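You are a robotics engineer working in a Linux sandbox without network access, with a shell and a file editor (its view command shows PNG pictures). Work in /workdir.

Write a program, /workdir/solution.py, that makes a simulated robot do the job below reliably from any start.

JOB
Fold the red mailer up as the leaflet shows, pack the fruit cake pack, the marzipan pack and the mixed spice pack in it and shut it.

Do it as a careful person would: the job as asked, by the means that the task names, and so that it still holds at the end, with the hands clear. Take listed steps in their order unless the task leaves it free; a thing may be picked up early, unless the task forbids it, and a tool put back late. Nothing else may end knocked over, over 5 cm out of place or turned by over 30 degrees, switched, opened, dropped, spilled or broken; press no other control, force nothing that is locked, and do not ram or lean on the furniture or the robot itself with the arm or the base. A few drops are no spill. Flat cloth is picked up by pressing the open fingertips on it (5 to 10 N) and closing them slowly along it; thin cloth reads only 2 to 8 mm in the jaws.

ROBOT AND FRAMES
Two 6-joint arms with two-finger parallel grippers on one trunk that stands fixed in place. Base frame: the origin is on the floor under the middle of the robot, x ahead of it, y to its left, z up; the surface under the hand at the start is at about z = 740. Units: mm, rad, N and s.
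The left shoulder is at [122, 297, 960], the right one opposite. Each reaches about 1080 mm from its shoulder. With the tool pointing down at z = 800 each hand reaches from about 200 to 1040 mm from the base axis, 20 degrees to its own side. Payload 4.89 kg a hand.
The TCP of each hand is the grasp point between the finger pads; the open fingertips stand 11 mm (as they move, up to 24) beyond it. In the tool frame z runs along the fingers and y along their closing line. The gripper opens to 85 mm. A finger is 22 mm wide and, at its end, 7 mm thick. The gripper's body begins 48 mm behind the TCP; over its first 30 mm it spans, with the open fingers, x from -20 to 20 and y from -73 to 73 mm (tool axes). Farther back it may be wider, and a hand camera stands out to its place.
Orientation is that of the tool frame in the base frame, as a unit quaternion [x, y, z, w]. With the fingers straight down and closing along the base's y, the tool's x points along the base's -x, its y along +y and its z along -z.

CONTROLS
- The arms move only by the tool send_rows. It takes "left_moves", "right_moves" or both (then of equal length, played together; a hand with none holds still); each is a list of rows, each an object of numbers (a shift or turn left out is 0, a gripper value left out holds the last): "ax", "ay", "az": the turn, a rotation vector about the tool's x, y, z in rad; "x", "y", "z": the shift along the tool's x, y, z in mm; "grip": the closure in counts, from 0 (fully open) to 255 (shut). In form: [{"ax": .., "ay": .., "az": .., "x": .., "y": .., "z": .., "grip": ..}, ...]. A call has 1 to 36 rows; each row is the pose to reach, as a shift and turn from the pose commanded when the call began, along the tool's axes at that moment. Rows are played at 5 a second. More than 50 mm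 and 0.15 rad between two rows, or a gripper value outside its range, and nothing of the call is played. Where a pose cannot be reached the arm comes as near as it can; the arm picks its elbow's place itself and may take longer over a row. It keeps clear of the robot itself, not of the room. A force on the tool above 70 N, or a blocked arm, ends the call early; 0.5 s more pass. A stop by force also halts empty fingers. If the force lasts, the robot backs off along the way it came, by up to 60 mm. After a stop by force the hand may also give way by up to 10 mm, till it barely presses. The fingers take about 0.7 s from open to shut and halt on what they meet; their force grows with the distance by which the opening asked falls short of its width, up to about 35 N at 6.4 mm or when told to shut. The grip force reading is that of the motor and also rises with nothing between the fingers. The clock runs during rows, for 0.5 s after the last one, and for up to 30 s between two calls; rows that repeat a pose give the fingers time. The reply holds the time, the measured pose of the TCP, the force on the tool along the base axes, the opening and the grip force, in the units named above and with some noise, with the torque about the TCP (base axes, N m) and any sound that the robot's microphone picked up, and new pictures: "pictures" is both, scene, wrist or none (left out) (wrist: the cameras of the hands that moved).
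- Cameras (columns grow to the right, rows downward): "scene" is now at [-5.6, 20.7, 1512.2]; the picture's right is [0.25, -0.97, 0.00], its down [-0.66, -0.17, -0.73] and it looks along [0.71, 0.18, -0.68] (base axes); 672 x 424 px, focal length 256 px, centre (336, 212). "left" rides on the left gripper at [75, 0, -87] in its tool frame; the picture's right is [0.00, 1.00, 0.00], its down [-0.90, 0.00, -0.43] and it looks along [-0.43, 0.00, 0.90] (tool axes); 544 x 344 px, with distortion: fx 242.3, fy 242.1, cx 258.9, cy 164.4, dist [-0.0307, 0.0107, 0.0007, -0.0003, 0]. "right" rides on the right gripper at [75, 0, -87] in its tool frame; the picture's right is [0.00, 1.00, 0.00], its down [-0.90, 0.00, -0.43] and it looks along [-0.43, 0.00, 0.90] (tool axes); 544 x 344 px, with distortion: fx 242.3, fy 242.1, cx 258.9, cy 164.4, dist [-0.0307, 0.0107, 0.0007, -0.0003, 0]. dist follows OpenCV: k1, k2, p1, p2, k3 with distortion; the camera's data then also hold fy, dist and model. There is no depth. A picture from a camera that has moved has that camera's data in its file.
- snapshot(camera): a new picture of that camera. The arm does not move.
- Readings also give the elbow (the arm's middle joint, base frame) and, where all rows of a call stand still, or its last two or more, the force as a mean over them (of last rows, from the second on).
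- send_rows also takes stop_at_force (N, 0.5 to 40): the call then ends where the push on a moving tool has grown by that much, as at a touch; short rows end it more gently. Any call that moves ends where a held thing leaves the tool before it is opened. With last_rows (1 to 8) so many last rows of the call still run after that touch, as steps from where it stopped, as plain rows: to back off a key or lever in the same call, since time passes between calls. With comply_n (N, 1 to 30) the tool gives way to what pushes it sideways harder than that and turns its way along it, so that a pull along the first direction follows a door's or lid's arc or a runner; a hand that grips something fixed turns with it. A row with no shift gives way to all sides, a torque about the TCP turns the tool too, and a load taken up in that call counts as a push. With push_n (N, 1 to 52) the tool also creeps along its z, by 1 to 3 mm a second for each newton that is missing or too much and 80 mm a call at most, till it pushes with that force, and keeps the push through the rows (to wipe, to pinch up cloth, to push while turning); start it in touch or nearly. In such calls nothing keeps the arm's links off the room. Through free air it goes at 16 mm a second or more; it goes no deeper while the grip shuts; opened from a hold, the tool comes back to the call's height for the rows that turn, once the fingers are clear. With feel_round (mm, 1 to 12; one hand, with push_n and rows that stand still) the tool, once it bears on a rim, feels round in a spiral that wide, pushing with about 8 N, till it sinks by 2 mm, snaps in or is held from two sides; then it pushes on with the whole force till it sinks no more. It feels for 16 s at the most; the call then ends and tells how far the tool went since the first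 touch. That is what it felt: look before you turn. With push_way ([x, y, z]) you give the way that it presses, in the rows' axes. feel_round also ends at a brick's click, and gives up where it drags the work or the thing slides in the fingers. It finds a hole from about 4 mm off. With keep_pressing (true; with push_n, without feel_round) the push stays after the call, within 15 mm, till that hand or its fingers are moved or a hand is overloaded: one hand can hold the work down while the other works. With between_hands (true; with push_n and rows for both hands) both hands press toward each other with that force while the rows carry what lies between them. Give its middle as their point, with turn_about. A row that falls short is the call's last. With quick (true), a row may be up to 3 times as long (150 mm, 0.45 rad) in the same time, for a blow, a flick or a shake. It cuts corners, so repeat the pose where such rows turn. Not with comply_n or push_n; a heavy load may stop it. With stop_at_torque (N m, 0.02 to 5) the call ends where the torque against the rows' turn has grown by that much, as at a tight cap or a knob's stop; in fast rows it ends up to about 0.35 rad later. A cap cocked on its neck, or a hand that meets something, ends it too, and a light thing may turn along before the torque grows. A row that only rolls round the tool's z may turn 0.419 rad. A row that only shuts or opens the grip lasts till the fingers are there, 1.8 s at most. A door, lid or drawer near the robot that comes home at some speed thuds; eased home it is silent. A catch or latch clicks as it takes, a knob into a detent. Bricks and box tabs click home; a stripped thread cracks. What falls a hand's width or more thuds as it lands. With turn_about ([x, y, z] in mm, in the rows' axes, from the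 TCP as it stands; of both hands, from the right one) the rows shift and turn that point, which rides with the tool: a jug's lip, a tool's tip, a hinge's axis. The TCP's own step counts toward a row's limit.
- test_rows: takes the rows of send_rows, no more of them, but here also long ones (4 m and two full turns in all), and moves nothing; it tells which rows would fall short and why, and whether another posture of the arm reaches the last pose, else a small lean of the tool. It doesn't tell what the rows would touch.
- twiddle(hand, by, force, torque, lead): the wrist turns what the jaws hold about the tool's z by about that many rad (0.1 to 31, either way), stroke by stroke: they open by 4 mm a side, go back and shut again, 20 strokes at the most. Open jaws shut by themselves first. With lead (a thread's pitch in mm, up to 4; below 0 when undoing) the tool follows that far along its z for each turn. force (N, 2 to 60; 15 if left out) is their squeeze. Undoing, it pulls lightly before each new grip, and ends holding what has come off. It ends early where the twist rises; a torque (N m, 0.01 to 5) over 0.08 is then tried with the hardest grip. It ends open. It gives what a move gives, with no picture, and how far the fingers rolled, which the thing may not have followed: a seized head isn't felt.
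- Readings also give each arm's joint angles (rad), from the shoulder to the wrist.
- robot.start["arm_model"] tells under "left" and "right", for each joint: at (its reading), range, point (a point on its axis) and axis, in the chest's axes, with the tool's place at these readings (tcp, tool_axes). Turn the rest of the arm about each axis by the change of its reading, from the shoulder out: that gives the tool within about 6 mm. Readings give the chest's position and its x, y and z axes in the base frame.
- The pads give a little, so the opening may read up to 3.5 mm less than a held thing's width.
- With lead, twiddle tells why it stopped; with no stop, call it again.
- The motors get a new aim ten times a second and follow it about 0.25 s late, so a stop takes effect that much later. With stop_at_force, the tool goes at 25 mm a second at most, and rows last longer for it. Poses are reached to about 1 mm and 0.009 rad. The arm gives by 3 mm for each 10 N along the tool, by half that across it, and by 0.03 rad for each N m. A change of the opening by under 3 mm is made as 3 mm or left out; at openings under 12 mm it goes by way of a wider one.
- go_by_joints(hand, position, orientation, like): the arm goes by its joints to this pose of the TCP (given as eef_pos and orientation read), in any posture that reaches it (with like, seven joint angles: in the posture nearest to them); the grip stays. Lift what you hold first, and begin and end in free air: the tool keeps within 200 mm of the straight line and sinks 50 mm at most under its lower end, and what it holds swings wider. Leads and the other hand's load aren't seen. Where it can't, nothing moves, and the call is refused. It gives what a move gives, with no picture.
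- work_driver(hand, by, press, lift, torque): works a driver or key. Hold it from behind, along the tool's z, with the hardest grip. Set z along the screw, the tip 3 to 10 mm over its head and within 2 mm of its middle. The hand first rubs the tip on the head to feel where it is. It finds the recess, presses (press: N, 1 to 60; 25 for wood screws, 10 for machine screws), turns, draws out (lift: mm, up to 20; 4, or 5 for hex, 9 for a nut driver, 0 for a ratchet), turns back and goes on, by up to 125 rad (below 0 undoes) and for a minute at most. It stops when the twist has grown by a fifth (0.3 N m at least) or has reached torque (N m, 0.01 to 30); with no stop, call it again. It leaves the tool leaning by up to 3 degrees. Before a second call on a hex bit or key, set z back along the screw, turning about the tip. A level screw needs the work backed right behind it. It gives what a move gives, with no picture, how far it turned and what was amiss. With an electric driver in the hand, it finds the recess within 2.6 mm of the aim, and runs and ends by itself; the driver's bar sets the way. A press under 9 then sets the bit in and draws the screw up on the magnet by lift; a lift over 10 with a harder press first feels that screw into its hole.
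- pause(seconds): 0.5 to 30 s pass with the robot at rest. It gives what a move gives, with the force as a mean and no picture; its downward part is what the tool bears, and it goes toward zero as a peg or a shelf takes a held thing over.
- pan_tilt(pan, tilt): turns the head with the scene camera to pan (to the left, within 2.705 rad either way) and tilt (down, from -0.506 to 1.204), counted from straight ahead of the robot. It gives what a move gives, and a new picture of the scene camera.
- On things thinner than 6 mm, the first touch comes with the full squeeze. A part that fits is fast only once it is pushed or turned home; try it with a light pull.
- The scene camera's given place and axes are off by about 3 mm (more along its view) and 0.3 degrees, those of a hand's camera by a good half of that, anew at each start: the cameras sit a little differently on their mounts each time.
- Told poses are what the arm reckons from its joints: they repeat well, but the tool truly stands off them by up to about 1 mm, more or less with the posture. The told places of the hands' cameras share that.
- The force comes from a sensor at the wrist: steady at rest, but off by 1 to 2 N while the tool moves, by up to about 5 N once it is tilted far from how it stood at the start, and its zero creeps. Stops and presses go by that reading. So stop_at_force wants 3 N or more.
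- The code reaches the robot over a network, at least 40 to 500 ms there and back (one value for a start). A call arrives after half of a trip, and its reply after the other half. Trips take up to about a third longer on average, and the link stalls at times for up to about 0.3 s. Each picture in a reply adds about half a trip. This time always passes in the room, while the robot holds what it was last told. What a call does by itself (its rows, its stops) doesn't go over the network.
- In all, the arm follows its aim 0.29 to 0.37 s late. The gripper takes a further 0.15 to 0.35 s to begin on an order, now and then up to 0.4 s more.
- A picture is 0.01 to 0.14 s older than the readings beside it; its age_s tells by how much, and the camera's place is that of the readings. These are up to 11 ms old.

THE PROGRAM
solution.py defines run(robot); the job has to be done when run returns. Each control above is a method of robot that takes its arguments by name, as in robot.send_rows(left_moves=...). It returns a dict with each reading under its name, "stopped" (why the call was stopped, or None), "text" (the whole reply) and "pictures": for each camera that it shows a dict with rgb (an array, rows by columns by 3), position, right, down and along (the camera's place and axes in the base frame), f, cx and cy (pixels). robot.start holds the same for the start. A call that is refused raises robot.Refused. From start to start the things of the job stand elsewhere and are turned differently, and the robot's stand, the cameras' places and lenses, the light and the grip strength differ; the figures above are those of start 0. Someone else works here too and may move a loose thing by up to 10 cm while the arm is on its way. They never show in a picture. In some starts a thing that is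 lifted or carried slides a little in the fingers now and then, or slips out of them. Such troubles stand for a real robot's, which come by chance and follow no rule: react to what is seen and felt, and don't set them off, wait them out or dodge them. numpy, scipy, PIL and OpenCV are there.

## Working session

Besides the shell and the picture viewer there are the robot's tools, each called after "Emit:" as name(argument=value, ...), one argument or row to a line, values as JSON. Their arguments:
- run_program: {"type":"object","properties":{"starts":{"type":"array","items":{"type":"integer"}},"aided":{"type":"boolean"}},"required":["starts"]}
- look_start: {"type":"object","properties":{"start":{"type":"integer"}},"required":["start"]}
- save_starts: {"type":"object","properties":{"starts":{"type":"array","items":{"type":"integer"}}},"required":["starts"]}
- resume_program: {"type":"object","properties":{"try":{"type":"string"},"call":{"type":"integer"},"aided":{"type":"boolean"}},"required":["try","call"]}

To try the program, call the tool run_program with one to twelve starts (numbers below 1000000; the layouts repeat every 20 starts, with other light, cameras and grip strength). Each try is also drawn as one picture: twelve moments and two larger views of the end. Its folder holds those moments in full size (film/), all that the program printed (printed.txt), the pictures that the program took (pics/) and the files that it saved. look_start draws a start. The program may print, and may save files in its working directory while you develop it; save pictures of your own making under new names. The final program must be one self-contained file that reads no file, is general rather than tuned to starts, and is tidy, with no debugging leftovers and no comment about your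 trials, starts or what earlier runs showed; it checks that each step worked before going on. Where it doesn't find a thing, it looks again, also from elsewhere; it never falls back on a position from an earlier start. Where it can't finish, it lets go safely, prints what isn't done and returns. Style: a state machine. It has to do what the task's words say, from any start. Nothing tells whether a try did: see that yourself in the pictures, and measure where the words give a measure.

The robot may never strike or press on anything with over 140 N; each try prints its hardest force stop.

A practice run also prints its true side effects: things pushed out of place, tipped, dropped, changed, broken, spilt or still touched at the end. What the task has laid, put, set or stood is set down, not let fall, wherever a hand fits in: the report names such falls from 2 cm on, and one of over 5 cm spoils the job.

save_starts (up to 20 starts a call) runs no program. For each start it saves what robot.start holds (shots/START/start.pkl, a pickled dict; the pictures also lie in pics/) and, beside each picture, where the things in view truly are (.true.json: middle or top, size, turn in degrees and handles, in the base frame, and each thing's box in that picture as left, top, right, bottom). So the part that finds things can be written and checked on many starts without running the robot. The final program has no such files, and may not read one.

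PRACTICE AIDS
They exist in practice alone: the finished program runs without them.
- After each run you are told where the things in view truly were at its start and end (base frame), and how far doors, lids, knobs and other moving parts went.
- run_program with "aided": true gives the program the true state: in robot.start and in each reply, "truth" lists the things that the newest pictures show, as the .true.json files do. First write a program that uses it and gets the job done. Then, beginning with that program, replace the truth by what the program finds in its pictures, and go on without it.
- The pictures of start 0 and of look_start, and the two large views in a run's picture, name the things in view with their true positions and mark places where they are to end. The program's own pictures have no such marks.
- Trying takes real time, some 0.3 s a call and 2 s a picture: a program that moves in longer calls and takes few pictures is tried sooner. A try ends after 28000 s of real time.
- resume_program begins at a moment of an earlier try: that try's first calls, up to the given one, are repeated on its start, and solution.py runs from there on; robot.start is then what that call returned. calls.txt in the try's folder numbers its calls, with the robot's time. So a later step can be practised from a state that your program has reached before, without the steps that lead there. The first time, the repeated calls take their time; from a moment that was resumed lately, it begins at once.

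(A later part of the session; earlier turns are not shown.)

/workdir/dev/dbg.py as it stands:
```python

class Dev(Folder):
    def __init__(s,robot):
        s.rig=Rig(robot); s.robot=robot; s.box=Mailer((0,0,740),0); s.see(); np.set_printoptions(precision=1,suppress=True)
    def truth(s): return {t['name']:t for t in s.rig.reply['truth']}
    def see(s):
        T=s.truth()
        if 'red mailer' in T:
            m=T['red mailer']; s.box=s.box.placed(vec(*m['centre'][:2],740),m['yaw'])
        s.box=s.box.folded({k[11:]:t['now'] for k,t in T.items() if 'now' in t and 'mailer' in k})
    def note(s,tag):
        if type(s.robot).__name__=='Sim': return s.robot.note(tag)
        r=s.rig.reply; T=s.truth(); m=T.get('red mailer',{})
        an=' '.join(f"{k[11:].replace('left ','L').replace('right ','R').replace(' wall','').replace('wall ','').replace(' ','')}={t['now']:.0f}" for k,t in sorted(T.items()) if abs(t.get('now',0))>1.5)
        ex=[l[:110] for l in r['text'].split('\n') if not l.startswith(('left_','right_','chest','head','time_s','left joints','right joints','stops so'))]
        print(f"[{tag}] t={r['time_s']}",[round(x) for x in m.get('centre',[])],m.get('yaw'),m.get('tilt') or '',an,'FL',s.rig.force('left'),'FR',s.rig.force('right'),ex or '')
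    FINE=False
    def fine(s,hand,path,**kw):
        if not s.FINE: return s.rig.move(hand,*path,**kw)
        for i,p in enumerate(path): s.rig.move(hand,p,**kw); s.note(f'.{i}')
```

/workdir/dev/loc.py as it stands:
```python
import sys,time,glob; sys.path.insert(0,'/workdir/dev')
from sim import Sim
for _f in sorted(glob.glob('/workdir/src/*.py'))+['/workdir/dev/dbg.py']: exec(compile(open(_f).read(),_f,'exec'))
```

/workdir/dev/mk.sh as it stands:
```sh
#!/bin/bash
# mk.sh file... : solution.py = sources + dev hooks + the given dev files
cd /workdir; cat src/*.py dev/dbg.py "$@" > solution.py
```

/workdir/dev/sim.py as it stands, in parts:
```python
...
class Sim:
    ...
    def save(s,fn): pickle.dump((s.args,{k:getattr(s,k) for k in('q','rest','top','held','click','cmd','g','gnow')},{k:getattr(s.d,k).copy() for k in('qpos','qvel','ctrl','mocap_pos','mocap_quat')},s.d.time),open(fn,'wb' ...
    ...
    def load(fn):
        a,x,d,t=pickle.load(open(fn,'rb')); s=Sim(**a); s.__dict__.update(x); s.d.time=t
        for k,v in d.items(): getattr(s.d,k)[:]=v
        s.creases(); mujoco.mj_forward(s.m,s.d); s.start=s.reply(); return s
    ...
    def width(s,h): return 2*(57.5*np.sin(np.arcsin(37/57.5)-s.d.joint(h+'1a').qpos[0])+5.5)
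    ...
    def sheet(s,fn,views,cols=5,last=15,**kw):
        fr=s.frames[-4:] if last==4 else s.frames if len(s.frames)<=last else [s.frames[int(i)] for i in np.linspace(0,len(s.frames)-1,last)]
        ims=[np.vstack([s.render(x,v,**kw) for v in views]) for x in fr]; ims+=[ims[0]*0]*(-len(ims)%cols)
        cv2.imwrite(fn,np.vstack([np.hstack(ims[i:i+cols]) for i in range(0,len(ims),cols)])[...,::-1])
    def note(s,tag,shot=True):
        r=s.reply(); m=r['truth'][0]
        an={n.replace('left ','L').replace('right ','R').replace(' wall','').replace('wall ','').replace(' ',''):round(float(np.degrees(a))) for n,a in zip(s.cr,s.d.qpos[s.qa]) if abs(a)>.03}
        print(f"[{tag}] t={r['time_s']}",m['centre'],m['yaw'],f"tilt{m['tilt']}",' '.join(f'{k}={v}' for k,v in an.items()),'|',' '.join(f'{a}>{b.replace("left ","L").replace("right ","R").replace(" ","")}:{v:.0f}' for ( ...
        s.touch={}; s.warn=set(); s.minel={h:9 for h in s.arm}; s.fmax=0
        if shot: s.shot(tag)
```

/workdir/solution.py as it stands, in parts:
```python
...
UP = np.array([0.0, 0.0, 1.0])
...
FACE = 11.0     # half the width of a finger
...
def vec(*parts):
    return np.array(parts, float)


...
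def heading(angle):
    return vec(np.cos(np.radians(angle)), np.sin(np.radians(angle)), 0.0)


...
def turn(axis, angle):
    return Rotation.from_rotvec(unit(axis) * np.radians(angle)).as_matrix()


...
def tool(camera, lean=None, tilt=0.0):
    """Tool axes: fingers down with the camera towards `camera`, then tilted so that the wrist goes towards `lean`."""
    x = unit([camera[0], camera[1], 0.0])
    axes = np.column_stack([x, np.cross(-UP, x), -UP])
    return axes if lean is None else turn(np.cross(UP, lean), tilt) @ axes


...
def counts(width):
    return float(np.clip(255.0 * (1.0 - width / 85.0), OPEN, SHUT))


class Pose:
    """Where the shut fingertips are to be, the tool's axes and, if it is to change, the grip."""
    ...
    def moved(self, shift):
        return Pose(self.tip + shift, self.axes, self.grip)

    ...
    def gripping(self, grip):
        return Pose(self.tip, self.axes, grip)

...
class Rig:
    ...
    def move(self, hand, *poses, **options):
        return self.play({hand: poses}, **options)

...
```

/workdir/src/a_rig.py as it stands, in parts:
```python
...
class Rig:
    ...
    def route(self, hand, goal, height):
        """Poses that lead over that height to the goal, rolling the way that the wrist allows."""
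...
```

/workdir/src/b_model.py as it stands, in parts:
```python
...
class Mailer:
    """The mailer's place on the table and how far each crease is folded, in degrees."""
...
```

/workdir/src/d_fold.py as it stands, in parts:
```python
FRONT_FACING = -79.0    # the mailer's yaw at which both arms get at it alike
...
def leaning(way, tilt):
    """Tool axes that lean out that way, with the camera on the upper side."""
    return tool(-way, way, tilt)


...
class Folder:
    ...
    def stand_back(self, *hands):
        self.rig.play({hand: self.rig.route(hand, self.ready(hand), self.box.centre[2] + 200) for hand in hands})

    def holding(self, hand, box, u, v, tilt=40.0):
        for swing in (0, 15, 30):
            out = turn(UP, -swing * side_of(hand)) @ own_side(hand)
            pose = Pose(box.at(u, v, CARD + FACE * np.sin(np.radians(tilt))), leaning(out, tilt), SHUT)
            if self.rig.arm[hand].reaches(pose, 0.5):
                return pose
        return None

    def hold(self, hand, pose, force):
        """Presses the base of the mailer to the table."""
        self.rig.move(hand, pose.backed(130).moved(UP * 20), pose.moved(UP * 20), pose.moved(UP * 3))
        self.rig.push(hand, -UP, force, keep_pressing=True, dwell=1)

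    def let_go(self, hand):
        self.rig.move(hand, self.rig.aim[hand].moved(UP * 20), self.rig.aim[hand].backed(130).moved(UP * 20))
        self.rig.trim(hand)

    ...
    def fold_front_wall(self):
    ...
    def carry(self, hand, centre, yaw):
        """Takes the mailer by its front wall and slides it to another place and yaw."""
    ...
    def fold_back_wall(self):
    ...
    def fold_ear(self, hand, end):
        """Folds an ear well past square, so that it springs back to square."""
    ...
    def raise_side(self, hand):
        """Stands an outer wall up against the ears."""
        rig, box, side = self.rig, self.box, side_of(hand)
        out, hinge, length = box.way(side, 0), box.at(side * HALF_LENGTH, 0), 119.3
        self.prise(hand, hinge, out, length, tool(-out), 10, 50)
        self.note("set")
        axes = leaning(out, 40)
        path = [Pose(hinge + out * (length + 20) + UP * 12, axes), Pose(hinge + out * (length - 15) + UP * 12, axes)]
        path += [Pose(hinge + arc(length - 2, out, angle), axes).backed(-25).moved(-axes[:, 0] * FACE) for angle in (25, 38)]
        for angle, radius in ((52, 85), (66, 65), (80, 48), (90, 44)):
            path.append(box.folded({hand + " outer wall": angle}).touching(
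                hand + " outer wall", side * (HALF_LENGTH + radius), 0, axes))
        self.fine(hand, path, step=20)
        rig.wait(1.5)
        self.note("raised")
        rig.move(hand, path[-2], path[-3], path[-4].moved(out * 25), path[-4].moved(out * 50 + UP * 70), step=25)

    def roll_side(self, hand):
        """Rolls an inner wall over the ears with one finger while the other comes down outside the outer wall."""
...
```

```bash
cd /workdir; cat > dev/t2.py <<'E'
exec(open('dev/loc.py').read())
s=Sim.load('/tmp/s1.pkl'); j=Dev(s); t=time.time()
j.hold('left',j.holding('left',j.box,-25,0),20)
j.fold_ear('right','back'); j.fold_ear('right','front'); j.let_go('left')
j.hold('right',j.holding('right',j.box,25,0,35),25)
j.fold_ear('left','back'); j.fold_ear('left','front'); j.see(); j.note('ears')
j.raise_side('left'); j.let_go('right');j.note('x')
j.hold('left',j.holding('left',j.box,-25,0,35),25)
j.raise_side('right'); j.note('x'); s.save('/tmp/s2.pkl'); s.frames=[]
j.FINE=True; j.roll_side('right'); j.note('x')
s.sheet('v1.png',[(0,1,-.1)],cols=6,last=18,scale=.7,W=260,H=220,centre=(60,0,110))
E
python3 dev/t2.py | sed 's/\[[0-9., -]*\] [-0-9.]* tilt0//;s/frontear/fe/g;s/backear/be/g'
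```

```text
[right back ear over] t=60.4  front=77 back=64 lid=-21 Rbe=153 | l_pad>base:5 r_back>Rbe:2 l_coupler>Llidwing:0 r_pad>Rbe:2 | Fmax 20 elbow 0.92  
[right front ear over] t=71.5  front=68 back=73 lid=-21 Rfe=154 Rbe=89 | r_pad>Rbe:1 l_pad>base:5 r_back>Rfe:2 r_pad>Rfe:3 | Fmax 18 elbow 1.22  
[left back ear over] t=87.1  front=77 back=64 lid=-21 Rfe=90 Rbe=89 Lbe=154 | r_pad>Rfe:1 r_back>Rfe:1 l_pad>base:5 r_pad>base:8 l_back>Lbe:2 l_pad>Lbe:2 | Fmax 24 elbow 1.17  
[left front ear over] t=98.2  front=67 back=73 lid=-21 Rfe=90 Rbe=89 Lfe=156 Lbe=89 | l_pad>Lbe:1 r_pad>base:8 l_back>Lfe:2 l_pad>Lfe:2 | Fmax 27 elbow 1.85  
[ears] t=100.1  front=77 back=73 lid=-21 Rfe=90 Rbe=89 Lfe=91 Lbe=89 | l_pad>Lfe:1 l_back>Lfe:1 r_pad>base:5 | Fmax 22 elbow 1.93  
[pushed] t=105.4  front=77 back=73 lid=-21 Rfe=90 Rbe=89 Lfe=91 Lbe=89 | r_pad>base:6 l_pad>table:1 l_pad>Linnerwall:2 | Fmax 23 elbow 1.77  
[lifted] t=106.9  front=77 back=73 lid=-21 Rfe=90 Rbe=89 Lfe=91 Lbe=89 Louter=11 Ltop=16 Linner=15 | l_pad>table:0 l_pad>Linnerwall:2 r_pad>base:6 | Fmax 23 elbow 1.81  
[lifted] t=108.4  front=77 back=73 lid=-21 Rfe=90 Rbe=89 Lfe=91 Lbe=89 Louter=8 Ltop=7 | l_pad>Linnerwall:2 r_pad>base:6 | Fmax 22 elbow 1.74  
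[set] t=109.7  front=77 back=73 lid=-21 Rfe=90 Rbe=89 Lfe=91 Lbe=89 Louter=8 Ltop=7 | r_pad>base:6 | Fmax 23 elbow 1.77  
[raised] t=115.1  front=77 back=73 lid=-21 Rfe=90 Rbe=89 Lfe=91 Lbe=89 Louter=87 Ltop=7 | r_pad>base:6 l_pad>Linnerwall:1 l_pad>Lwalltop:2 l_pad>Louterwall:3 | Fmax 23 elbow 1.87  
[x] t=118.3  front=77 back=73 lid=-21 Rfe=90 Rbe=89 Lfe=91 Lbe=89 Louter=45 Ltop=7 | l_pad>Louterwall:1 r_pad>base:5 l_pad>Lwalltop:1 l_pad>Linnerwall:1 | Fmax 21 elbow 1.17  
[pushed] t=126.6  front=77 back=73 lid=-21 Rfe=90 Rbe=89 Lfe=91 Lbe=89 Louter=45 Ltop=7 | l_pad>base:11 r_pad>table:1 r_pad>Rinnerwall:4 | Fmax 31 elbow 1.16  
[lifted] t=128.1  front=77 back=73 lid=-21 Rfe=90 Rbe=89 Router=14 Rtop=13 Rinner=12 Lfe=91 Lbe=89 Louter=45 Ltop=7 | r_pad>table:0 r_pad>Rinnerwall:4 l_pad>base:7 | Fmax 29 elbow 1.19  
[lifted] t=129.7  front=77 back=73 lid=-21 Rfe=90 Rbe=89 Router=8 Rtop=4 Lfe=91 Lbe=89 Louter=45 Ltop=7 | r_pad>Rinnerwall:3 l_pad>base:6 | Fmax 23 elbow 1.10  
[set] t=131.0  front=77 back=73 lid=-21 Rfe=90 Rbe=89 Router=8 Rtop=4 Lfe=91 Lbe=89 Louter=45 Ltop=7 | l_pad>base:7 | Fmax 26 elbow 1.15  
[raised] t=136.4  front=77 back=73 lid=-21 Rfe=90 Rbe=89 Router=84 Rtop=4 Lfe=91 Lbe=89 Louter=45 Ltop=7 | l_pad>base:8 r_pad>Rinnerwall:1 r_pad>Rwalltop:1 r_pad>Routerwall:2 | Fmax 30 elbow 1.29  
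[x] t=138.3  front=77 back=73 lid=-21 Rfe=90 Rbe=89 Router=42 Rtop=4 Lfe=91 Lbe=89 Louter=45 Ltop=7 | r_pad>Routerwall:1 l_pad>base:7 r_pad>Rwalltop:0 r_pad>Rinnerwall:0 | Fmax 26 elbow 1.31  
[.0] t=143.7  front=77 back=73 lid=-21 Rfe=90 Rbe=89 Router=49 Rtop=5 Lfe=91 Lbe=89 Louter=45 Ltop=7 | l_pad>base:9 r_back>Rinnerwall:0 | Fmax 36 elbow 0.94  
[.1] t=144.8  front=77 back=73 lid=-21 Rfe=90 Rbe=89 Router=61 Rtop=8 Rinner=3 Lfe=91 Lbe=89 Louter=45 Ltop=7 | r_back>Rinnerwall:1 l_pad>base:6 | Fmax 24 elbow 1.12  
[.2] t=145.9  front=77 back=73 lid=-21 Rfe=90 Rbe=89 Router=71 Rtop=10 Rinner=5 Lfe=91 Lbe=89 Louter=45 Ltop=7 | r_back>Rinnerwall:1 l_pad>base:8 | Fmax 27 elbow 1.06  
[.3] t=147.0  front=77 back=73 lid=-21 Rfe=90 Rbe=89 Router=82 Rtop=11 Rinner=6 Lfe=91 Lbe=89 Louter=45 Ltop=7 | r_back>Rinnerwall:2 l_pad>base:7 | Fmax 27 elbow 1.01  
[.4] t=147.9  front=77 back=73 lid=-21 Rfe=96 Rbe=94 Router=92 Rtop=15 Rinner=8 Lfe=91 Lbe=89 Louter=45 Ltop=7 | r_back>Rinnerwall:2 l_pad>base:7 | Fmax 26 elbow 0.97  
[.5] t=148.8  front=77 back=73 lid=-21 Rfe=112 Rbe=107 Router=96 Rtop=25 Rinner=14 Lfe=91 Lbe=89 Louter=45 Ltop=7 | r_back>Rinnerwall:3 l_pad>base:6 r_pad>Rinnerwall:5 | Fmax 23 elbow 0.94  
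[.6] t=149.7  front=76 back=72 lid=-21 Rfe=98 Rbe=101 Router=92 Rtop=53 Rinner=13 Lfe=91 Lbe=89 Louter=45 Ltop=7 | r_pad>Rinnerwall:5 l_pad>base:7 | Fmax 28 elbow 0.93  
[.7] t=150.6  front=77 back=73 lid=-21 Rfe=93 Rbe=97 Router=89 Rtop=67 Rinner=21 Lfe=91 Lbe=89 Louter=45 Ltop=7 | r_pad>Rinnerwall:4 l_pad>base:6 | Fmax 22 elbow 0.93  
[.8] t=151.5  front=77 back=73 lid=-21 Rfe=91 Rbe=94 Router=89 Rtop=62 Rinner=53 Lfe=91 Lbe=89 Louter=45 Ltop=7 | r_pad>Rinnerwall:8 l_pad>base:6 | Fmax 22 elbow 0.94  
[.9] t=152.4  front=77 back=73 lid=-21 Rfe=89 Rbe=88 Router=87 Rtop=58 Rinner=79 Lfe=91 Lbe=89 Louter=45 Ltop=7 | r_pad>Rinnerwall:6 l_pad>base:7 | Fmax 29 elbow 0.95  
[.10] t=153.3  front=77 back=73 lid=-21 Rfe=89 Rbe=88 Router=88 Rtop=56 Rinner=89 Lfe=91 Lbe=89 Louter=45 Ltop=7 | r_pad>Rinnerwall:4 l_pad>base:6 | Fmax 23 elbow 0.96  
[rolled] t=153.3  front=77 back=73 lid=-21 Rfe=89 Rbe=88 Router=88 Rtop=56 Rinner=89 Lfe=91 Lbe=89 Louter=45 Ltop=7 | l_pad>base:6 r_pad>Rinnerwall:3 | Fmax 23 elbow 9.00  
[closing] t=155.9 [712.5, 159.6, 745.2] -79.6 tilt2 front=77 back=74 lid=-21 Rfe=89 Rbe=90 Router=89 Rtop=57 Rinner=116 Lfe=91 Lbe=89 Louter=45 Ltop=7 | l_pad>base:6 r_pad>Rinnerwall:4 r_pad>Routerwall:4 | Fmax 23 elbow 0.97  
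[pinched] t=157.4 [711.1, 162.0, 746.7] -79.6 tilt4 front=79 back=76 lid=-21 Rfe=89 Rbe=89 Router=89 Rtop=89 Rinner=92 Lfe=91 Lbe=89 Louter=45 Ltop=7 | r_pad>Routerwall:17 r_pad>Rinnerwall:26 | Fmax 1 elbow 1.00  {'right': 155.9200000000164}
[x] t=159.6  front=80 back=78 lid=-21 Rfe=89 Rbe=89 Router=89 Rtop=88 Rinner=90 Lfe=91 Lbe=89 Louter=45 Ltop=7 | r_pad>Routerwall:17 r_pad>Rinnerwall:17 | Fmax 0 elbow 0.92  {'right': 155.9200000000164}
```

View /workdir/v1.png

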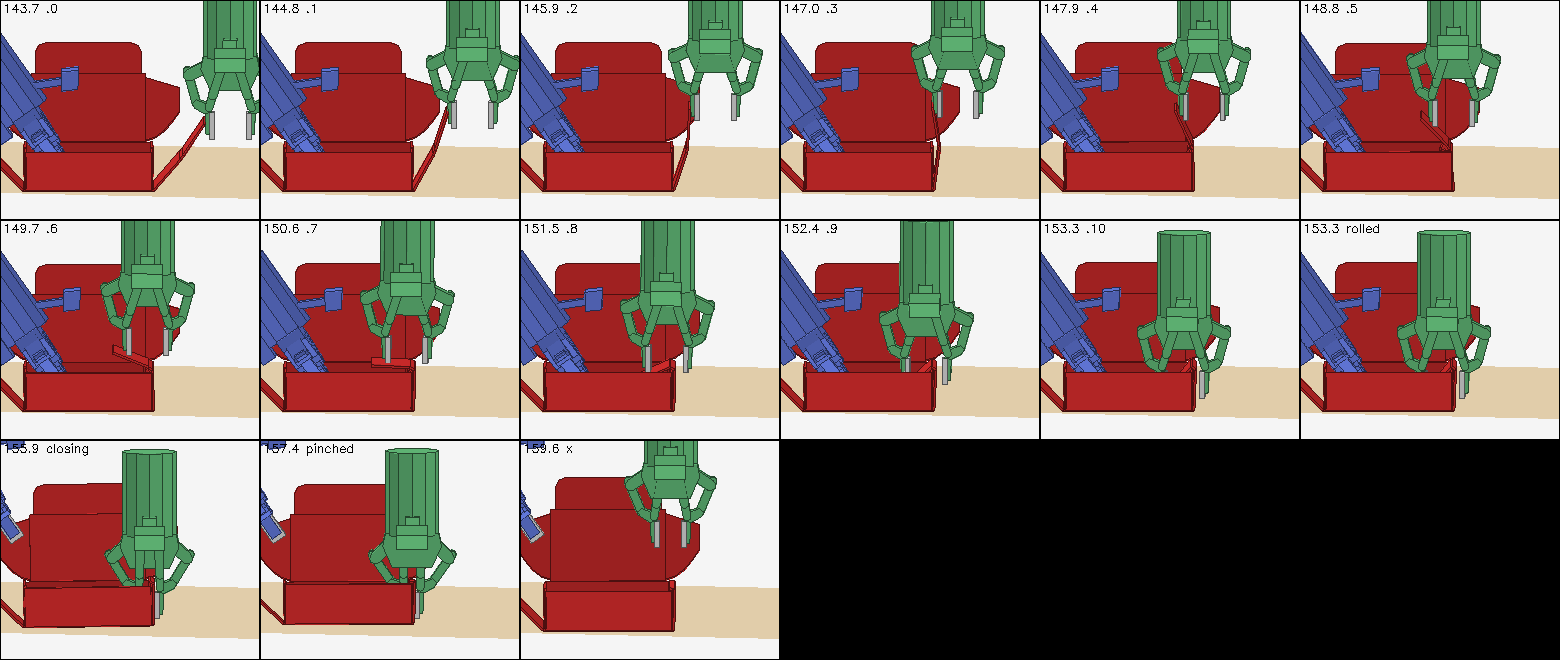

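```bash
cd /workdir
cat >> src/b_model.py <<'E'


CAKE, MARZIPAN, SPICE = "fruit cake pack", "marzipan pack", "mixed spice pack"
PACK_SIZES = {CAKE: (96.0, 44.0, 30.0), MARZIPAN: (72.0, 34.0, 18.0), SPICE: (56.0, 36.0, 20.0)}


class Pack:
    """A pack, with the middle of its underside and the bearing of its length."""

    def __init__(self, name, foot, yaw):
        self.name, self.foot, self.yaw = name, np.array(foot, float), yaw
        self.size = PACK_SIZES[name]
        self.radius = np.hypot(*self.size[:2]) / 2

    def corners(self):
        signs = np.array([(u, v, w) for w in (0, 1) for u, v in ((1, 1), (1, -1), (-1, -1), (-1, 1))])
        return self.foot + (signs * self.size * vec(0.5, 0.5, 1.0)) @ turn(UP, self.yaw).T
E
cat > src/e_pack.py <<'E'


class Grasp:
    """A way to hold a pack: where the camera points seen from its length, the tilt towards the camera, the height."""

    def __init__(self, camera, tilt, height):
        self.camera, self.tilt, self.height = camera, tilt, height

    def span(self, pack):
        return pack.size[1] if self.camera % 180 == 0 else pack.size[0]

    def pose(self, pack):
        """The pose in which the fingertips, which draw back as they open, stand beside the pack."""
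        camera = heading(pack.yaw + self.camera)
        axes = tool(camera, camera, self.tilt)
        height = self.height + FACE * abs(np.sin(np.radians(self.tilt)))
        tips = pack.foot + UP * height - camera * np.tan(np.radians(self.tilt)) * (pack.size[2] - height) / 2
        return Pose(tips + axes[:, 2] * draw_back(self.span(pack)), axes)


def draw_back(width):
    """How far the fingertips stand behind their shut place at this opening."""
    return 57.2 - np.sqrt(57.5 ** 2 - (width / 2 - 5.5) ** 2)


class Packer:
    """The moves that handle the packs."""

    def take(self, hand, pack, grasp):
        rig, pose, span = self.rig, grasp.pose(pack), grasp.span(pack)
        pose = pose.gripping(counts(span + 30))
        rig.move(hand, *rig.route(hand, pose.moved(UP * 60), pack.foot[2] + 150), pose.moved(UP * 25))
        rig.move(hand, pose, step=15)
        rig.move(hand, pose.gripping(counts(span - 3.5)), dwell=4)
        self.note(f"took {rig.width(hand)}")

    def put(self, hand, pack, grasp, height):
        rig, pose, span = self.rig, grasp.pose(pack), grasp.span(pack)
        rig.move(hand, *rig.route(hand, pose.moved(UP * 12), pose.tip[2] + height), step=30)
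        rig.move(hand, pose.moved(UP * 0.5), step=6)
        rig.move(hand, pose.gripping(counts(span + 7)), dwell=3)
        rig.move(hand, pose.moved(UP * 90))
E
python3 - <<'E'
s=open('/workdir/dev/dbg.py').read()
s=s.replace("class Dev(Folder):","class Dev(Folder,Packer):")
s=s.replace("s.box=Mailer((0,0,740),0);","s.box=Mailer((0,0,740),0); s.packs={};")
s=s.replace("    def note(s,tag):","""        for n in PACK_SIZES:
            if n in T: s.packs[n]=Pack(n,vec(*T[n]['centre'])-UP*PACK_SIZES[n][2]/2,T[n]['yaw'])
    def park(s,name,x,y):
        for k in range(2):
            p=s.packs[name]
            g=min((Grasp(c,0,5) for c in(0,180)),key=lambda g:np.cos(np.radians(p.yaw+g.camera)))
            s.rig.move('left',*s.rig.route('left',g.pose(p).moved(UP*(150-60*k)),900)); s.see()
        p=s.packs[name]; s.take('left',p,g); s.put('left',Pack(name,(x,y,740),180-g.camera),g,35); s.see()
    def note(s,tag):""")
s=s.replace(".replace(' ','')}=",".replace(' ','').replace('ontear','e').replace('ackear','e')}=")
open('/workdir/dev/dbg.py','w').write(s)
s=open('/workdir/src/d_fold.py').read()
s=s.replace("tool(-out), 10, 50)","tool(-out), 10, 44)")
open('/workdir/src/d_fold.py','w').write(s)
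E
cat > dev/e10.py <<'E'
def run(robot):
    j=Dev(robot); rig=j.rig
    rig.move('right',Pose((450,-450,1050),tool(vec(-1,0,0))))
    j.park(SPICE,650,-260); j.park(MARZIPAN,650,-190)
    j.stand_back('left'); j.stand_back('right'); j.see(); j.note('ready')
    j.fold_front_wall(); rig.move('right',Pose((520,-250,1000),leaning(vec(0,-1,0),30))); j.see(); j.note('front')
    W=vec(690,160,740)
    print(j.carry('left',W,40)); j.stand_back('left','right'); j.see(); j.note('moved')
    j.fold_back_wall(); j.stand_back('left'); j.see(); j.note('back')
    print(j.carry('right',W,FRONT_FACING)); j.stand_back('left','right'); j.see(); j.note('moved')
E
dev/mk.sh dev/e10.py; python3 - <<'E' | sed 's/frontear/fe/g;s/backear/be/g'
import sys; sys.path.insert(0,'/workdir/dev')
from sim import Sim
exec(open('/workdir/solution.py').read())
s=Sim(start=9,pos=(774,333),yaw=180,edge=590,packs={MARZIPAN:(631,66,81),SPICE:(733,4,159),CAKE:(796,608,11)}); run(s)
E
```

```text
[took 35.4] t=11.4 [774.0, 333.0, 741.5] -180.0 tilt0  | l_pad>mixedspicepack:3 | Fmax 0 elbow 1.04  
[took 33.6] t=26.3 [774.0, 333.0, 741.5] -180.0 tilt0  | l_pad>mixedspicepack:3 l_pad>marzipanpack:4 | Fmax 0 elbow 0.07  
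[ready] t=41.5 [774.0, 333.0, 741.5] -180.0 tilt0  | l_pad>marzipanpack:4 | Fmax 0 elbow 0.62  
[pushed] t=54.4 [773.8, 331.9, 741.4] 179.9 tilt0  | r_pad>base:9 l_pad>table:1 l_pad>frontwall:3 | Fmax 30 elbow 0.58  
[lifted] t=55.9 [773.8, 330.9, 741.4] 179.9 tilt0 front=3 | l_pad>frontwall:6 r_pad>base:12 | Fmax 31 elbow 1.39  
[lifted] t=60.5 [773.8, 331.0, 741.4] 179.9 tilt0 front=3 | l_pad>frontwall:3 r_pad>base:12 | Fmax 29 elbow 1.39  
[set] t=61.8 [773.8, 331.1, 741.4] 179.9 tilt0 front=3 | r_pad>base:9 | Fmax 29 elbow 1.39  
[over] t=68.7 [774.0, 323.8, 741.4] -179.4 tilt0 front=124 | r_pad>base:13 l_pad>frontwall:23 | Fmax 48 elbow 1.45  
[front] t=74.8 [774.0, 323.9, 741.5] -179.4 tilt0 front=70 | l_pad>frontwall:3 r_pad>base:12 | Fmax 32 elbow 0.60  
[pinched] t=80.8 [774.0, 323.9, 741.7] -179.4 tilt0 front=90 | l_pad>frontwall:14 | Fmax 1 elbow 1.30  
[carried] t=88.1 [690.1, 160.0, 743.9] 40.0 tilt2 front=88 | l_pad>frontwall:35 l_link2>frontwall:17 | Fmax 7 elbow 1.38  
True
[moved] t=97.6 [683.9, 167.3, 741.5] 40.0 tilt0 front=70 | l_pad>frontwall:9 | Fmax 1 elbow 1.20  
[over] t=116.3 [684.7, 166.2, 741.3] 39.9 tilt0 front=70 back=133 lid=-46 | r_pad>base:13 l_pad>tuckflap:1 l_pad>lid:2 l_pad>backwall:5 r_cam>lid:2 r_cam>tuckflap:2 | Fmax 26 elbow 1.18  
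[back] t=125.4 [684.7, 166.2, 741.6] 39.9 tilt0 front=70 back=73 lid=-21 | l_pad>backwall:5 r_pad>base:14 r_cam>tuckflap:2 l_plug>lid:0 | Fmax 29 elbow 1.18  
[pinched] t=132.0 [685.1, 165.9, 741.9] 39.9 tilt0 front=90 back=73 lid=-21 | r_pad>frontwall:9 | Fmax 1 elbow 0.48  
[carried] t=137.9 [689.9, 158.7, 743.4] -79.0 tilt2 front=88 back=73 lid=-21 | r_pad>frontwall:35 r_link2>frontwall:23 | Fmax 6 elbow 0.82  
True
[moved] t=141.7 [696.9, 160.1, 741.6] -79.0 tilt0 front=70 back=73 lid=-21 | r_pad>frontwall:9 | Fmax 1 elbow 0.91  
```

```bash
cd /workdir; ls; ls src dev runs; wc -l src/*.py dev/*.py
```

```text
dev
m_scene.png
pics
runs
shots
solution.py
src
start0
v1.png
v2.png
dev:
aid.py
base.py
dbg.py
e1.py
e10.py
e2.py
e3.py
e4.py
e5.py
e6.py
e7.py
e8.py
e9.py
kin.py
loc.py
mk.sh
mont.py
p.sh
plans.py
sim.py
t0.py
t1.py
t2.py
vis.py
w1.py

runs:
002_start1
003_start3
004_start12
005_start12
006_start12
007_start12
008_start12
009_start12
010_start12
011_start12
012_start3
013_start9
014_start9
015_start9
016_start9

src:
a_rig.py
b_model.py
d_fold.py
e_pack.py
  225 src/a_rig.py
   97 src/b_model.py
  198 src/d_fold.py
   42 src/e_pack.py
   33 dev/aid.py
   82 dev/base.py
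   29 dev/dbg.py
   16 dev/e1.py
   10 dev/e10.py
   17 dev/e2.py
   11 dev/e3.py
   18 dev/e4.py
   24 dev/e5.py
   23 dev/e6.py
   21 dev/e7.py
   23 dev/e8.py
   25 dev/e9.py
   25 dev/kin.py
    3 dev/loc.py
   11 dev/mont.py
   12 dev/plans.py
  219 dev/sim.py
   15 dev/t0.py
   11 dev/t1.py
   11 dev/t2.py
   24 dev/vis.py
   64 dev/w1.py
 1289 total
```

```bash
cd /workdir; cat src/a_rig.py src/b_model.py
```

```text
import cv2
import numpy as np
from scipy.spatial.transform import Rotation

HANDS = ("left", "right")
UP = np.array([0.0, 0.0, 1.0])
TIP = 23.5      # the shut fingertips stand this far beyond the TCP
FACE = 11.0     # half the width of a finger
BACK = 7.0      # thickness of a fingertip
SHUT, OPEN = 255.0, 0.0


class Trouble(Exception):
    """A step did not work and cannot be put right."""


def vec(*parts):
    return np.array(parts, float)


def unit(v):
    v = np.asarray(v, float)
    return v / np.linalg.norm(v)


def wrap(angle, period=360.0):
    return (angle + period / 2) % period - period / 2


def heading(angle):
    return vec(np.cos(np.radians(angle)), np.sin(np.radians(angle)), 0.0)


def bearing(v):
    return float(np.degrees(np.arctan2(v[1], v[0])))


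def turn(axis, angle):
    x, y, z = unit(axis)
    cross = np.array([[0.0, -z, y], [z, 0.0, -x], [-y, x, 0.0]])
    return np.eye(3) + np.sin(np.radians(angle)) * cross + (1.0 - np.cos(np.radians(angle))) * cross @ cross


def turn_between(first, second):
    return Rotation.from_matrix(first.T @ second).as_rotvec()


def tool(camera, lean=None, tilt=0.0):
    """Tool axes: fingers down with the camera towards `camera`, then tilted so that the wrist goes towards `lean`."""
    x = unit([camera[0], camera[1], 0.0])
    axes = np.column_stack([x, np.cross(-UP, x), -UP])
    return axes if lean is None else turn(np.cross(UP, lean), tilt) @ axes


def other(hand):
    return "right" if hand == "left" else "left"


def side_of(hand):
    return 1.0 if hand == "right" else -1.0


def counts(width):
    return float(np.clip(255.0 * (1.0 - width / 85.0), OPEN, SHUT))


class Pose:
    """Where the shut fingertips are to be, the tool's axes and, if it is to change, the grip."""

    def __init__(self, tip, axes, grip=None):
        self.tip, self.axes, self.grip = np.array(tip, float), axes, grip

    @property
    def tcp(self):
        return self.tip - TIP * self.axes[:, 2]

    def moved(self, shift):
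        return Pose(self.tip + shift, self.axes, self.grip)

    def backed(self, distance):
        return self.moved(-distance * self.axes[:, 2])

    def gripping(self, grip):
        return Pose(self.tip, self.axes, grip)

    def turned(self, point, axis, angle):
        rotation = turn(axis, angle)
        return Pose(point + rotation @ (self.tip - point), rotation @ self.axes, self.grip)

    def towards(self, goal, share):
        swing = Rotation.from_rotvec(turn_between(self.axes, goal.axes) * share).as_matrix()
        return Pose(self.tip + (goal.tip - self.tip) * share, self.axes @ swing, goal.grip)


class Arm:
    """Joint model of one arm, used to tell what it can reach."""

    def __init__(self, model, chest):
        joints = [i for i, (low, high) in enumerate(model["range"]) if high > low]
        self.joints = joints
        self.zero = np.array(model["at"])[joints]
        self.limits = np.array(model["range"])[joints]
        self.points = np.array(model["point"])[joints] + chest
        self.spins = np.array([unit(model["axis"][i]) for i in joints])
        self.tcp = np.array(model["tcp"]) + chest
        self.axes = Rotation.from_matrix(np.array(model["tool_axes"]).T).as_matrix()
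        self.foot = self.points[0] * vec(1, 1, 0)

    def forward(self, angles):
        rotation, shift, points, spins = np.eye(3), np.zeros(3), [], []
        steps = Rotation.from_rotvec(self.spins * (angles - self.zero)[:, None]).as_matrix()
        for point, spin, step in zip(self.points, self.spins, steps):
            points.append(rotation @ point + shift)
            spins.append(rotation @ spin)
            shift = shift + rotation @ (point - step @ point)
            rotation = rotation @ step
        return rotation @ self.tcp + shift, rotation @ self.axes, np.array(points), np.array(spins)

    def solve(self, pose):
        """Joint angles for a pose, or None if there are none."""
        angles = self.zero.copy()
        limits = self.limits.copy()
        limits[-1] = (-9.0, 9.0)
        for _ in range(40):
            tcp, axes, points, spins = self.forward(angles)
            error = np.r_[pose.tcp - tcp, 300 * Rotation.from_matrix(pose.axes @ axes.T).as_rotvec()]
            if np.linalg.norm(error) < 0.3:
                angles[-1] = wrap(angles[-1], 2 * np.pi)
                return angles
            jacobian = np.vstack([np.cross(spins, tcp - points).T, 300 * spins.T])
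            step = jacobian.T @ np.linalg.solve(jacobian @ jacobian.T + 25 * np.eye(6), error)
            angles = np.clip(angles + step * min(1.0, 0.4 / np.abs(step).max()), *limits.T)
        return None

    def reaches(self, pose, bend=0.3):
        angles = self.solve(pose)
        return angles is not None and angles[2] > bend and abs(angles[-1]) < self.limits[-1, 1] - 0.12


class Rig:
    """Moves the hands through poses given in the base frame."""

    def __init__(self, robot):
        self.robot = robot
        self.reply = robot.start
        chest = np.array(robot.start["chest position"], float)
        self.arm = {hand: Arm(robot.start["arm_model"][hand], chest) for hand in HANDS}
        self.aim = {hand: self.measured(hand) for hand in HANDS}

    def measured(self, hand):
        axes = Rotation.from_quat(self.reply[hand + "_orientation"]).as_matrix()
        return Pose(np.array(self.reply[hand + "_eef_pos"]) + TIP * axes[:, 2], axes)

    def force(self, hand):
        return np.array(self.reply[hand + "_ft_force"], float)

    def width(self, hand):
        return float(self.reply[hand + "_gripper_width"])

    def trim(self, hand):
        """Takes the measured place of a hand that is at rest in free air as the commanded one."""
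        self.aim[hand] = Pose(self.measured(hand).tip, self.aim[hand].axes)

    def _row(self, hand, pose):
        start = self.aim[hand]
        values = np.r_[start.axes.T @ (pose.tcp - start.tcp), turn_between(start.axes, pose.axes)]
        row = {name: float(value) for name, value in zip(("x", "y", "z", "ax", "ay", "az"), values)}
        if pose.grip is not None:
            row["grip"] = pose.grip
        return row

    def _rows(self, paths, step, swing):
        rows = []
        now = {hand: self.aim[hand] for hand in paths}
        for index in range(max(len(path) for path in paths.values())):
            goal = {hand: path[min(index, len(path) - 1)] for hand, path in paths.items()}
            count = max(max(np.linalg.norm(goal[hand].tip - now[hand].tip) / step,
                            np.linalg.norm(turn_between(now[hand].axes, goal[hand].axes)) / swing)
                        for hand in paths)
            count = max(1, int(np.ceil(count - 1e-6)))
            rows += [{hand: now[hand].towards(goal[hand], k / count) for hand in paths} for k in range(1, count + 1)]
            now = goal
        return rows

    def play(self, paths, step=45.0, swing=0.14, dwell=0, pictures=None, **options):
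        """Plays a list of poses for each hand. Tells whether the end was reached without a stop."""
        rows = self._rows(paths, step, swing)
        rows += rows[-1:] * dwell
        while rows:
            count = 0
            while count < min(36, len(rows)) and all(
                    np.linalg.norm(turn_between(self.aim[hand].axes, rows[count][hand].axes)) < 2.8 for hand in paths):
                count += 1
            part, rows = rows[:count], rows[count:]
            call = {hand + "_moves": [self._row(hand, row[hand]) for row in part] for hand in paths}
            if pictures and not rows:
                call["pictures"] = pictures
            self.reply = self.robot.send_rows(**call, **options)
            if self.reply["stopped"] or "out of reach" in self.reply["text"]:
                self.aim = {hand: self.measured(hand) for hand in HANDS}
                return False
            for hand in paths:
                self.aim[hand] = self.measured(hand) if "push_n" in options else part[-1][hand].gripping(None)
        return True

    def push(self, hand, way, force, *poses, **options):
        """Goes through the poses, or stands still, while pushing that way with that force."""
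        way = (self.aim[hand].axes.T @ way).tolist()
        return self.move(hand, *(poses or [self.aim[hand]]), push_n=force, push_way=way, **options)

    def move(self, hand, *poses, **options):
        return self.play({hand: poses}, **options)

    def route(self, hand, goal, height):
        """Poses that lead over that height to the goal, rolling the way that the wrist allows."""
        arm, now = self.arm[hand], self.aim[hand]
        first, last = (pose.moved(UP * max(0.0, height - pose.tip[2])) for pose in (now, goal))
        path = [first.gripping(goal.grip), last, goal]
        ends = [arm.solve(pose) for pose in (first, last)]
        if all(angles is not None for angles in ends) and abs(ends[0][-1] - ends[1][-1]) > 2.0:
            path.insert(1, Pose((first.tip + last.tip) / 2, arm.forward(np.mean(ends, axis=0))[1]))
        return path

    def wait(self, seconds):
        self.reply = self.robot.pause(seconds=seconds)


def mirrored(outline):
    return outline + [(-u, v) for u, v in outline[::-1]]


def blank_panels():
    """The flat mailer: for each panel its parent, a point on its crease, the crease's axis and its outline.

    u runs along the front wall to the right, v from the middle of the base towards the lid.
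    """
    panels = {
        "base": (None, (0, 0), (1, 0), mirrored([(93.4, -58.9), (93.4, 58.9)])),
        "front wall": ("base", (0, -58.9), (-1, 0), mirrored([(90, -116.2), (90, -58.9)])),
        "back wall": ("base", (0, 58.9), (1, 0), mirrored([(90, 58.9), (90, 117)])),
        "lid": ("back wall", (0, 117), (1, 0), mirrored([(82, 117), (82, 231.6)])),
        "tuck flap": ("lid", (0, 231.6), (1, 0), mirrored([(76, 231.6), (76, 268), (71, 279), (60, 283.5)])),
    }
    right_half = {
        "front ear": ("front wall", [(90, -62), (143.5, -62), (143.5, -98.5), (119, -112), (90, -114.2)]),
        "back ear": ("back wall", [(90, 62), (143.5, 62), (143.5, 99), (119, 112.5), (90, 115)]),
        "outer wall": ("base", [(93.4, -60), (151.5, -60), (151.5, 60), (93.4, 60)]),
        "wall top": ("outer wall", [(151.5, -56), (158.2, -56), (158.2, 56), (151.5, 56)]),
        "inner wall": ("wall top", [(158.2, -55.7), (212.7, -53), (212.7, 53), (158.2, 55.7)]),
        "lid wing": ("lid", [(82, 120), (94, 124), (108, 136), (120, 152), (129.5, 168), (129.5, 208), (82, 225)]),
    }
    for side, sign in (("right ", 1), ("left ", -1)):
        for name, (parent, outline) in right_half.items():
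            panels[side + name] = (side + parent if parent in right_half else parent,
                                   (sign * outline[0][0], 0), (0, -sign), [(sign * u, v) for u, v in outline])
    return panels


PANELS = blank_panels()
CARD = 3.0
HALF_LENGTH, HALF_WIDTH, WALL_HEIGHT = 93.4, 58.9, 58.1


class Mailer:
    """The mailer's place on the table and how far each crease is folded, in degrees."""

    def __init__(self, centre, yaw, folds=None):
        self.centre, self.yaw = np.array(centre, float), yaw
        self.folds = dict.fromkeys(PANELS, 0.0) | (folds or {})
        self.axes = turn(UP, yaw)

    def placed(self, centre, yaw):
        return Mailer(centre, yaw, self.folds)

    def folded(self, folds):
        return Mailer(self.centre, self.yaw, self.folds | folds)

    def at(self, u, v, height=0.0):
        return self.centre + self.axes @ vec(u, v, height)

    def way(self, u, v):
        return self.axes @ unit([u, v, 0.0])

    def frame(self, name):
        """Rotation and shift that take a panel from the flat blank to its place."""
        parent, point, axis, _ = PANELS[name]
        if parent is None:
            return self.axes, self.centre + UP * CARD / 2
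        rotation, shift = self.frame(parent)
        point, fold = vec(*point, 0.0), turn([*axis, 0.0], self.folds[name])
        return rotation @ fold, shift + rotation @ (point - fold @ point)

    def point(self, name, u, v):
        rotation, shift = self.frame(name)
        return shift + rotation @ vec(u, v, 0.0)

    def outline(self, name):
        rotation, shift = self.frame(name)
        return np.array(PANELS[name][3]) @ rotation[:, :2].T + shift

    def touching(self, name, u, v, axes, gap=0.0):
        """Pose in which the shut fingertips touch the outside of a panel at that point of the blank."""
        outside = -self.frame(name)[0][:, 2]
        reach = FACE * abs(axes[:, 0] @ outside) + BACK * abs(axes[:, 1] @ outside)
        return Pose(self.point(name, u, v) + outside * (CARD / 2 + reach + gap), axes)


CAKE, MARZIPAN, SPICE = "fruit cake pack", "marzipan pack", "mixed spice pack"
PACK_SIZES = {CAKE: (96.0, 44.0, 30.0), MARZIPAN: (72.0, 34.0, 18.0), SPICE: (56.0, 36.0, 20.0)}


class Pack:
    """A pack, with the middle of its underside and the bearing of its length."""

    def __init__(self, name, foot, yaw):
        self.name, self.foot, self.yaw = name, np.array(foot, float), yaw
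        self.size = PACK_SIZES[name]
        self.radius = np.hypot(*self.size[:2]) / 2

    def corners(self):
        signs = np.array([(u, v, w) for w in (0, 1) for u, v in ((1, 1), (1, -1), (-1, -1), (-1, 1))])
        return self.foot + (signs * self.size * vec(0.5, 0.5, 1.0)) @ turn(UP, self.yaw).T
```

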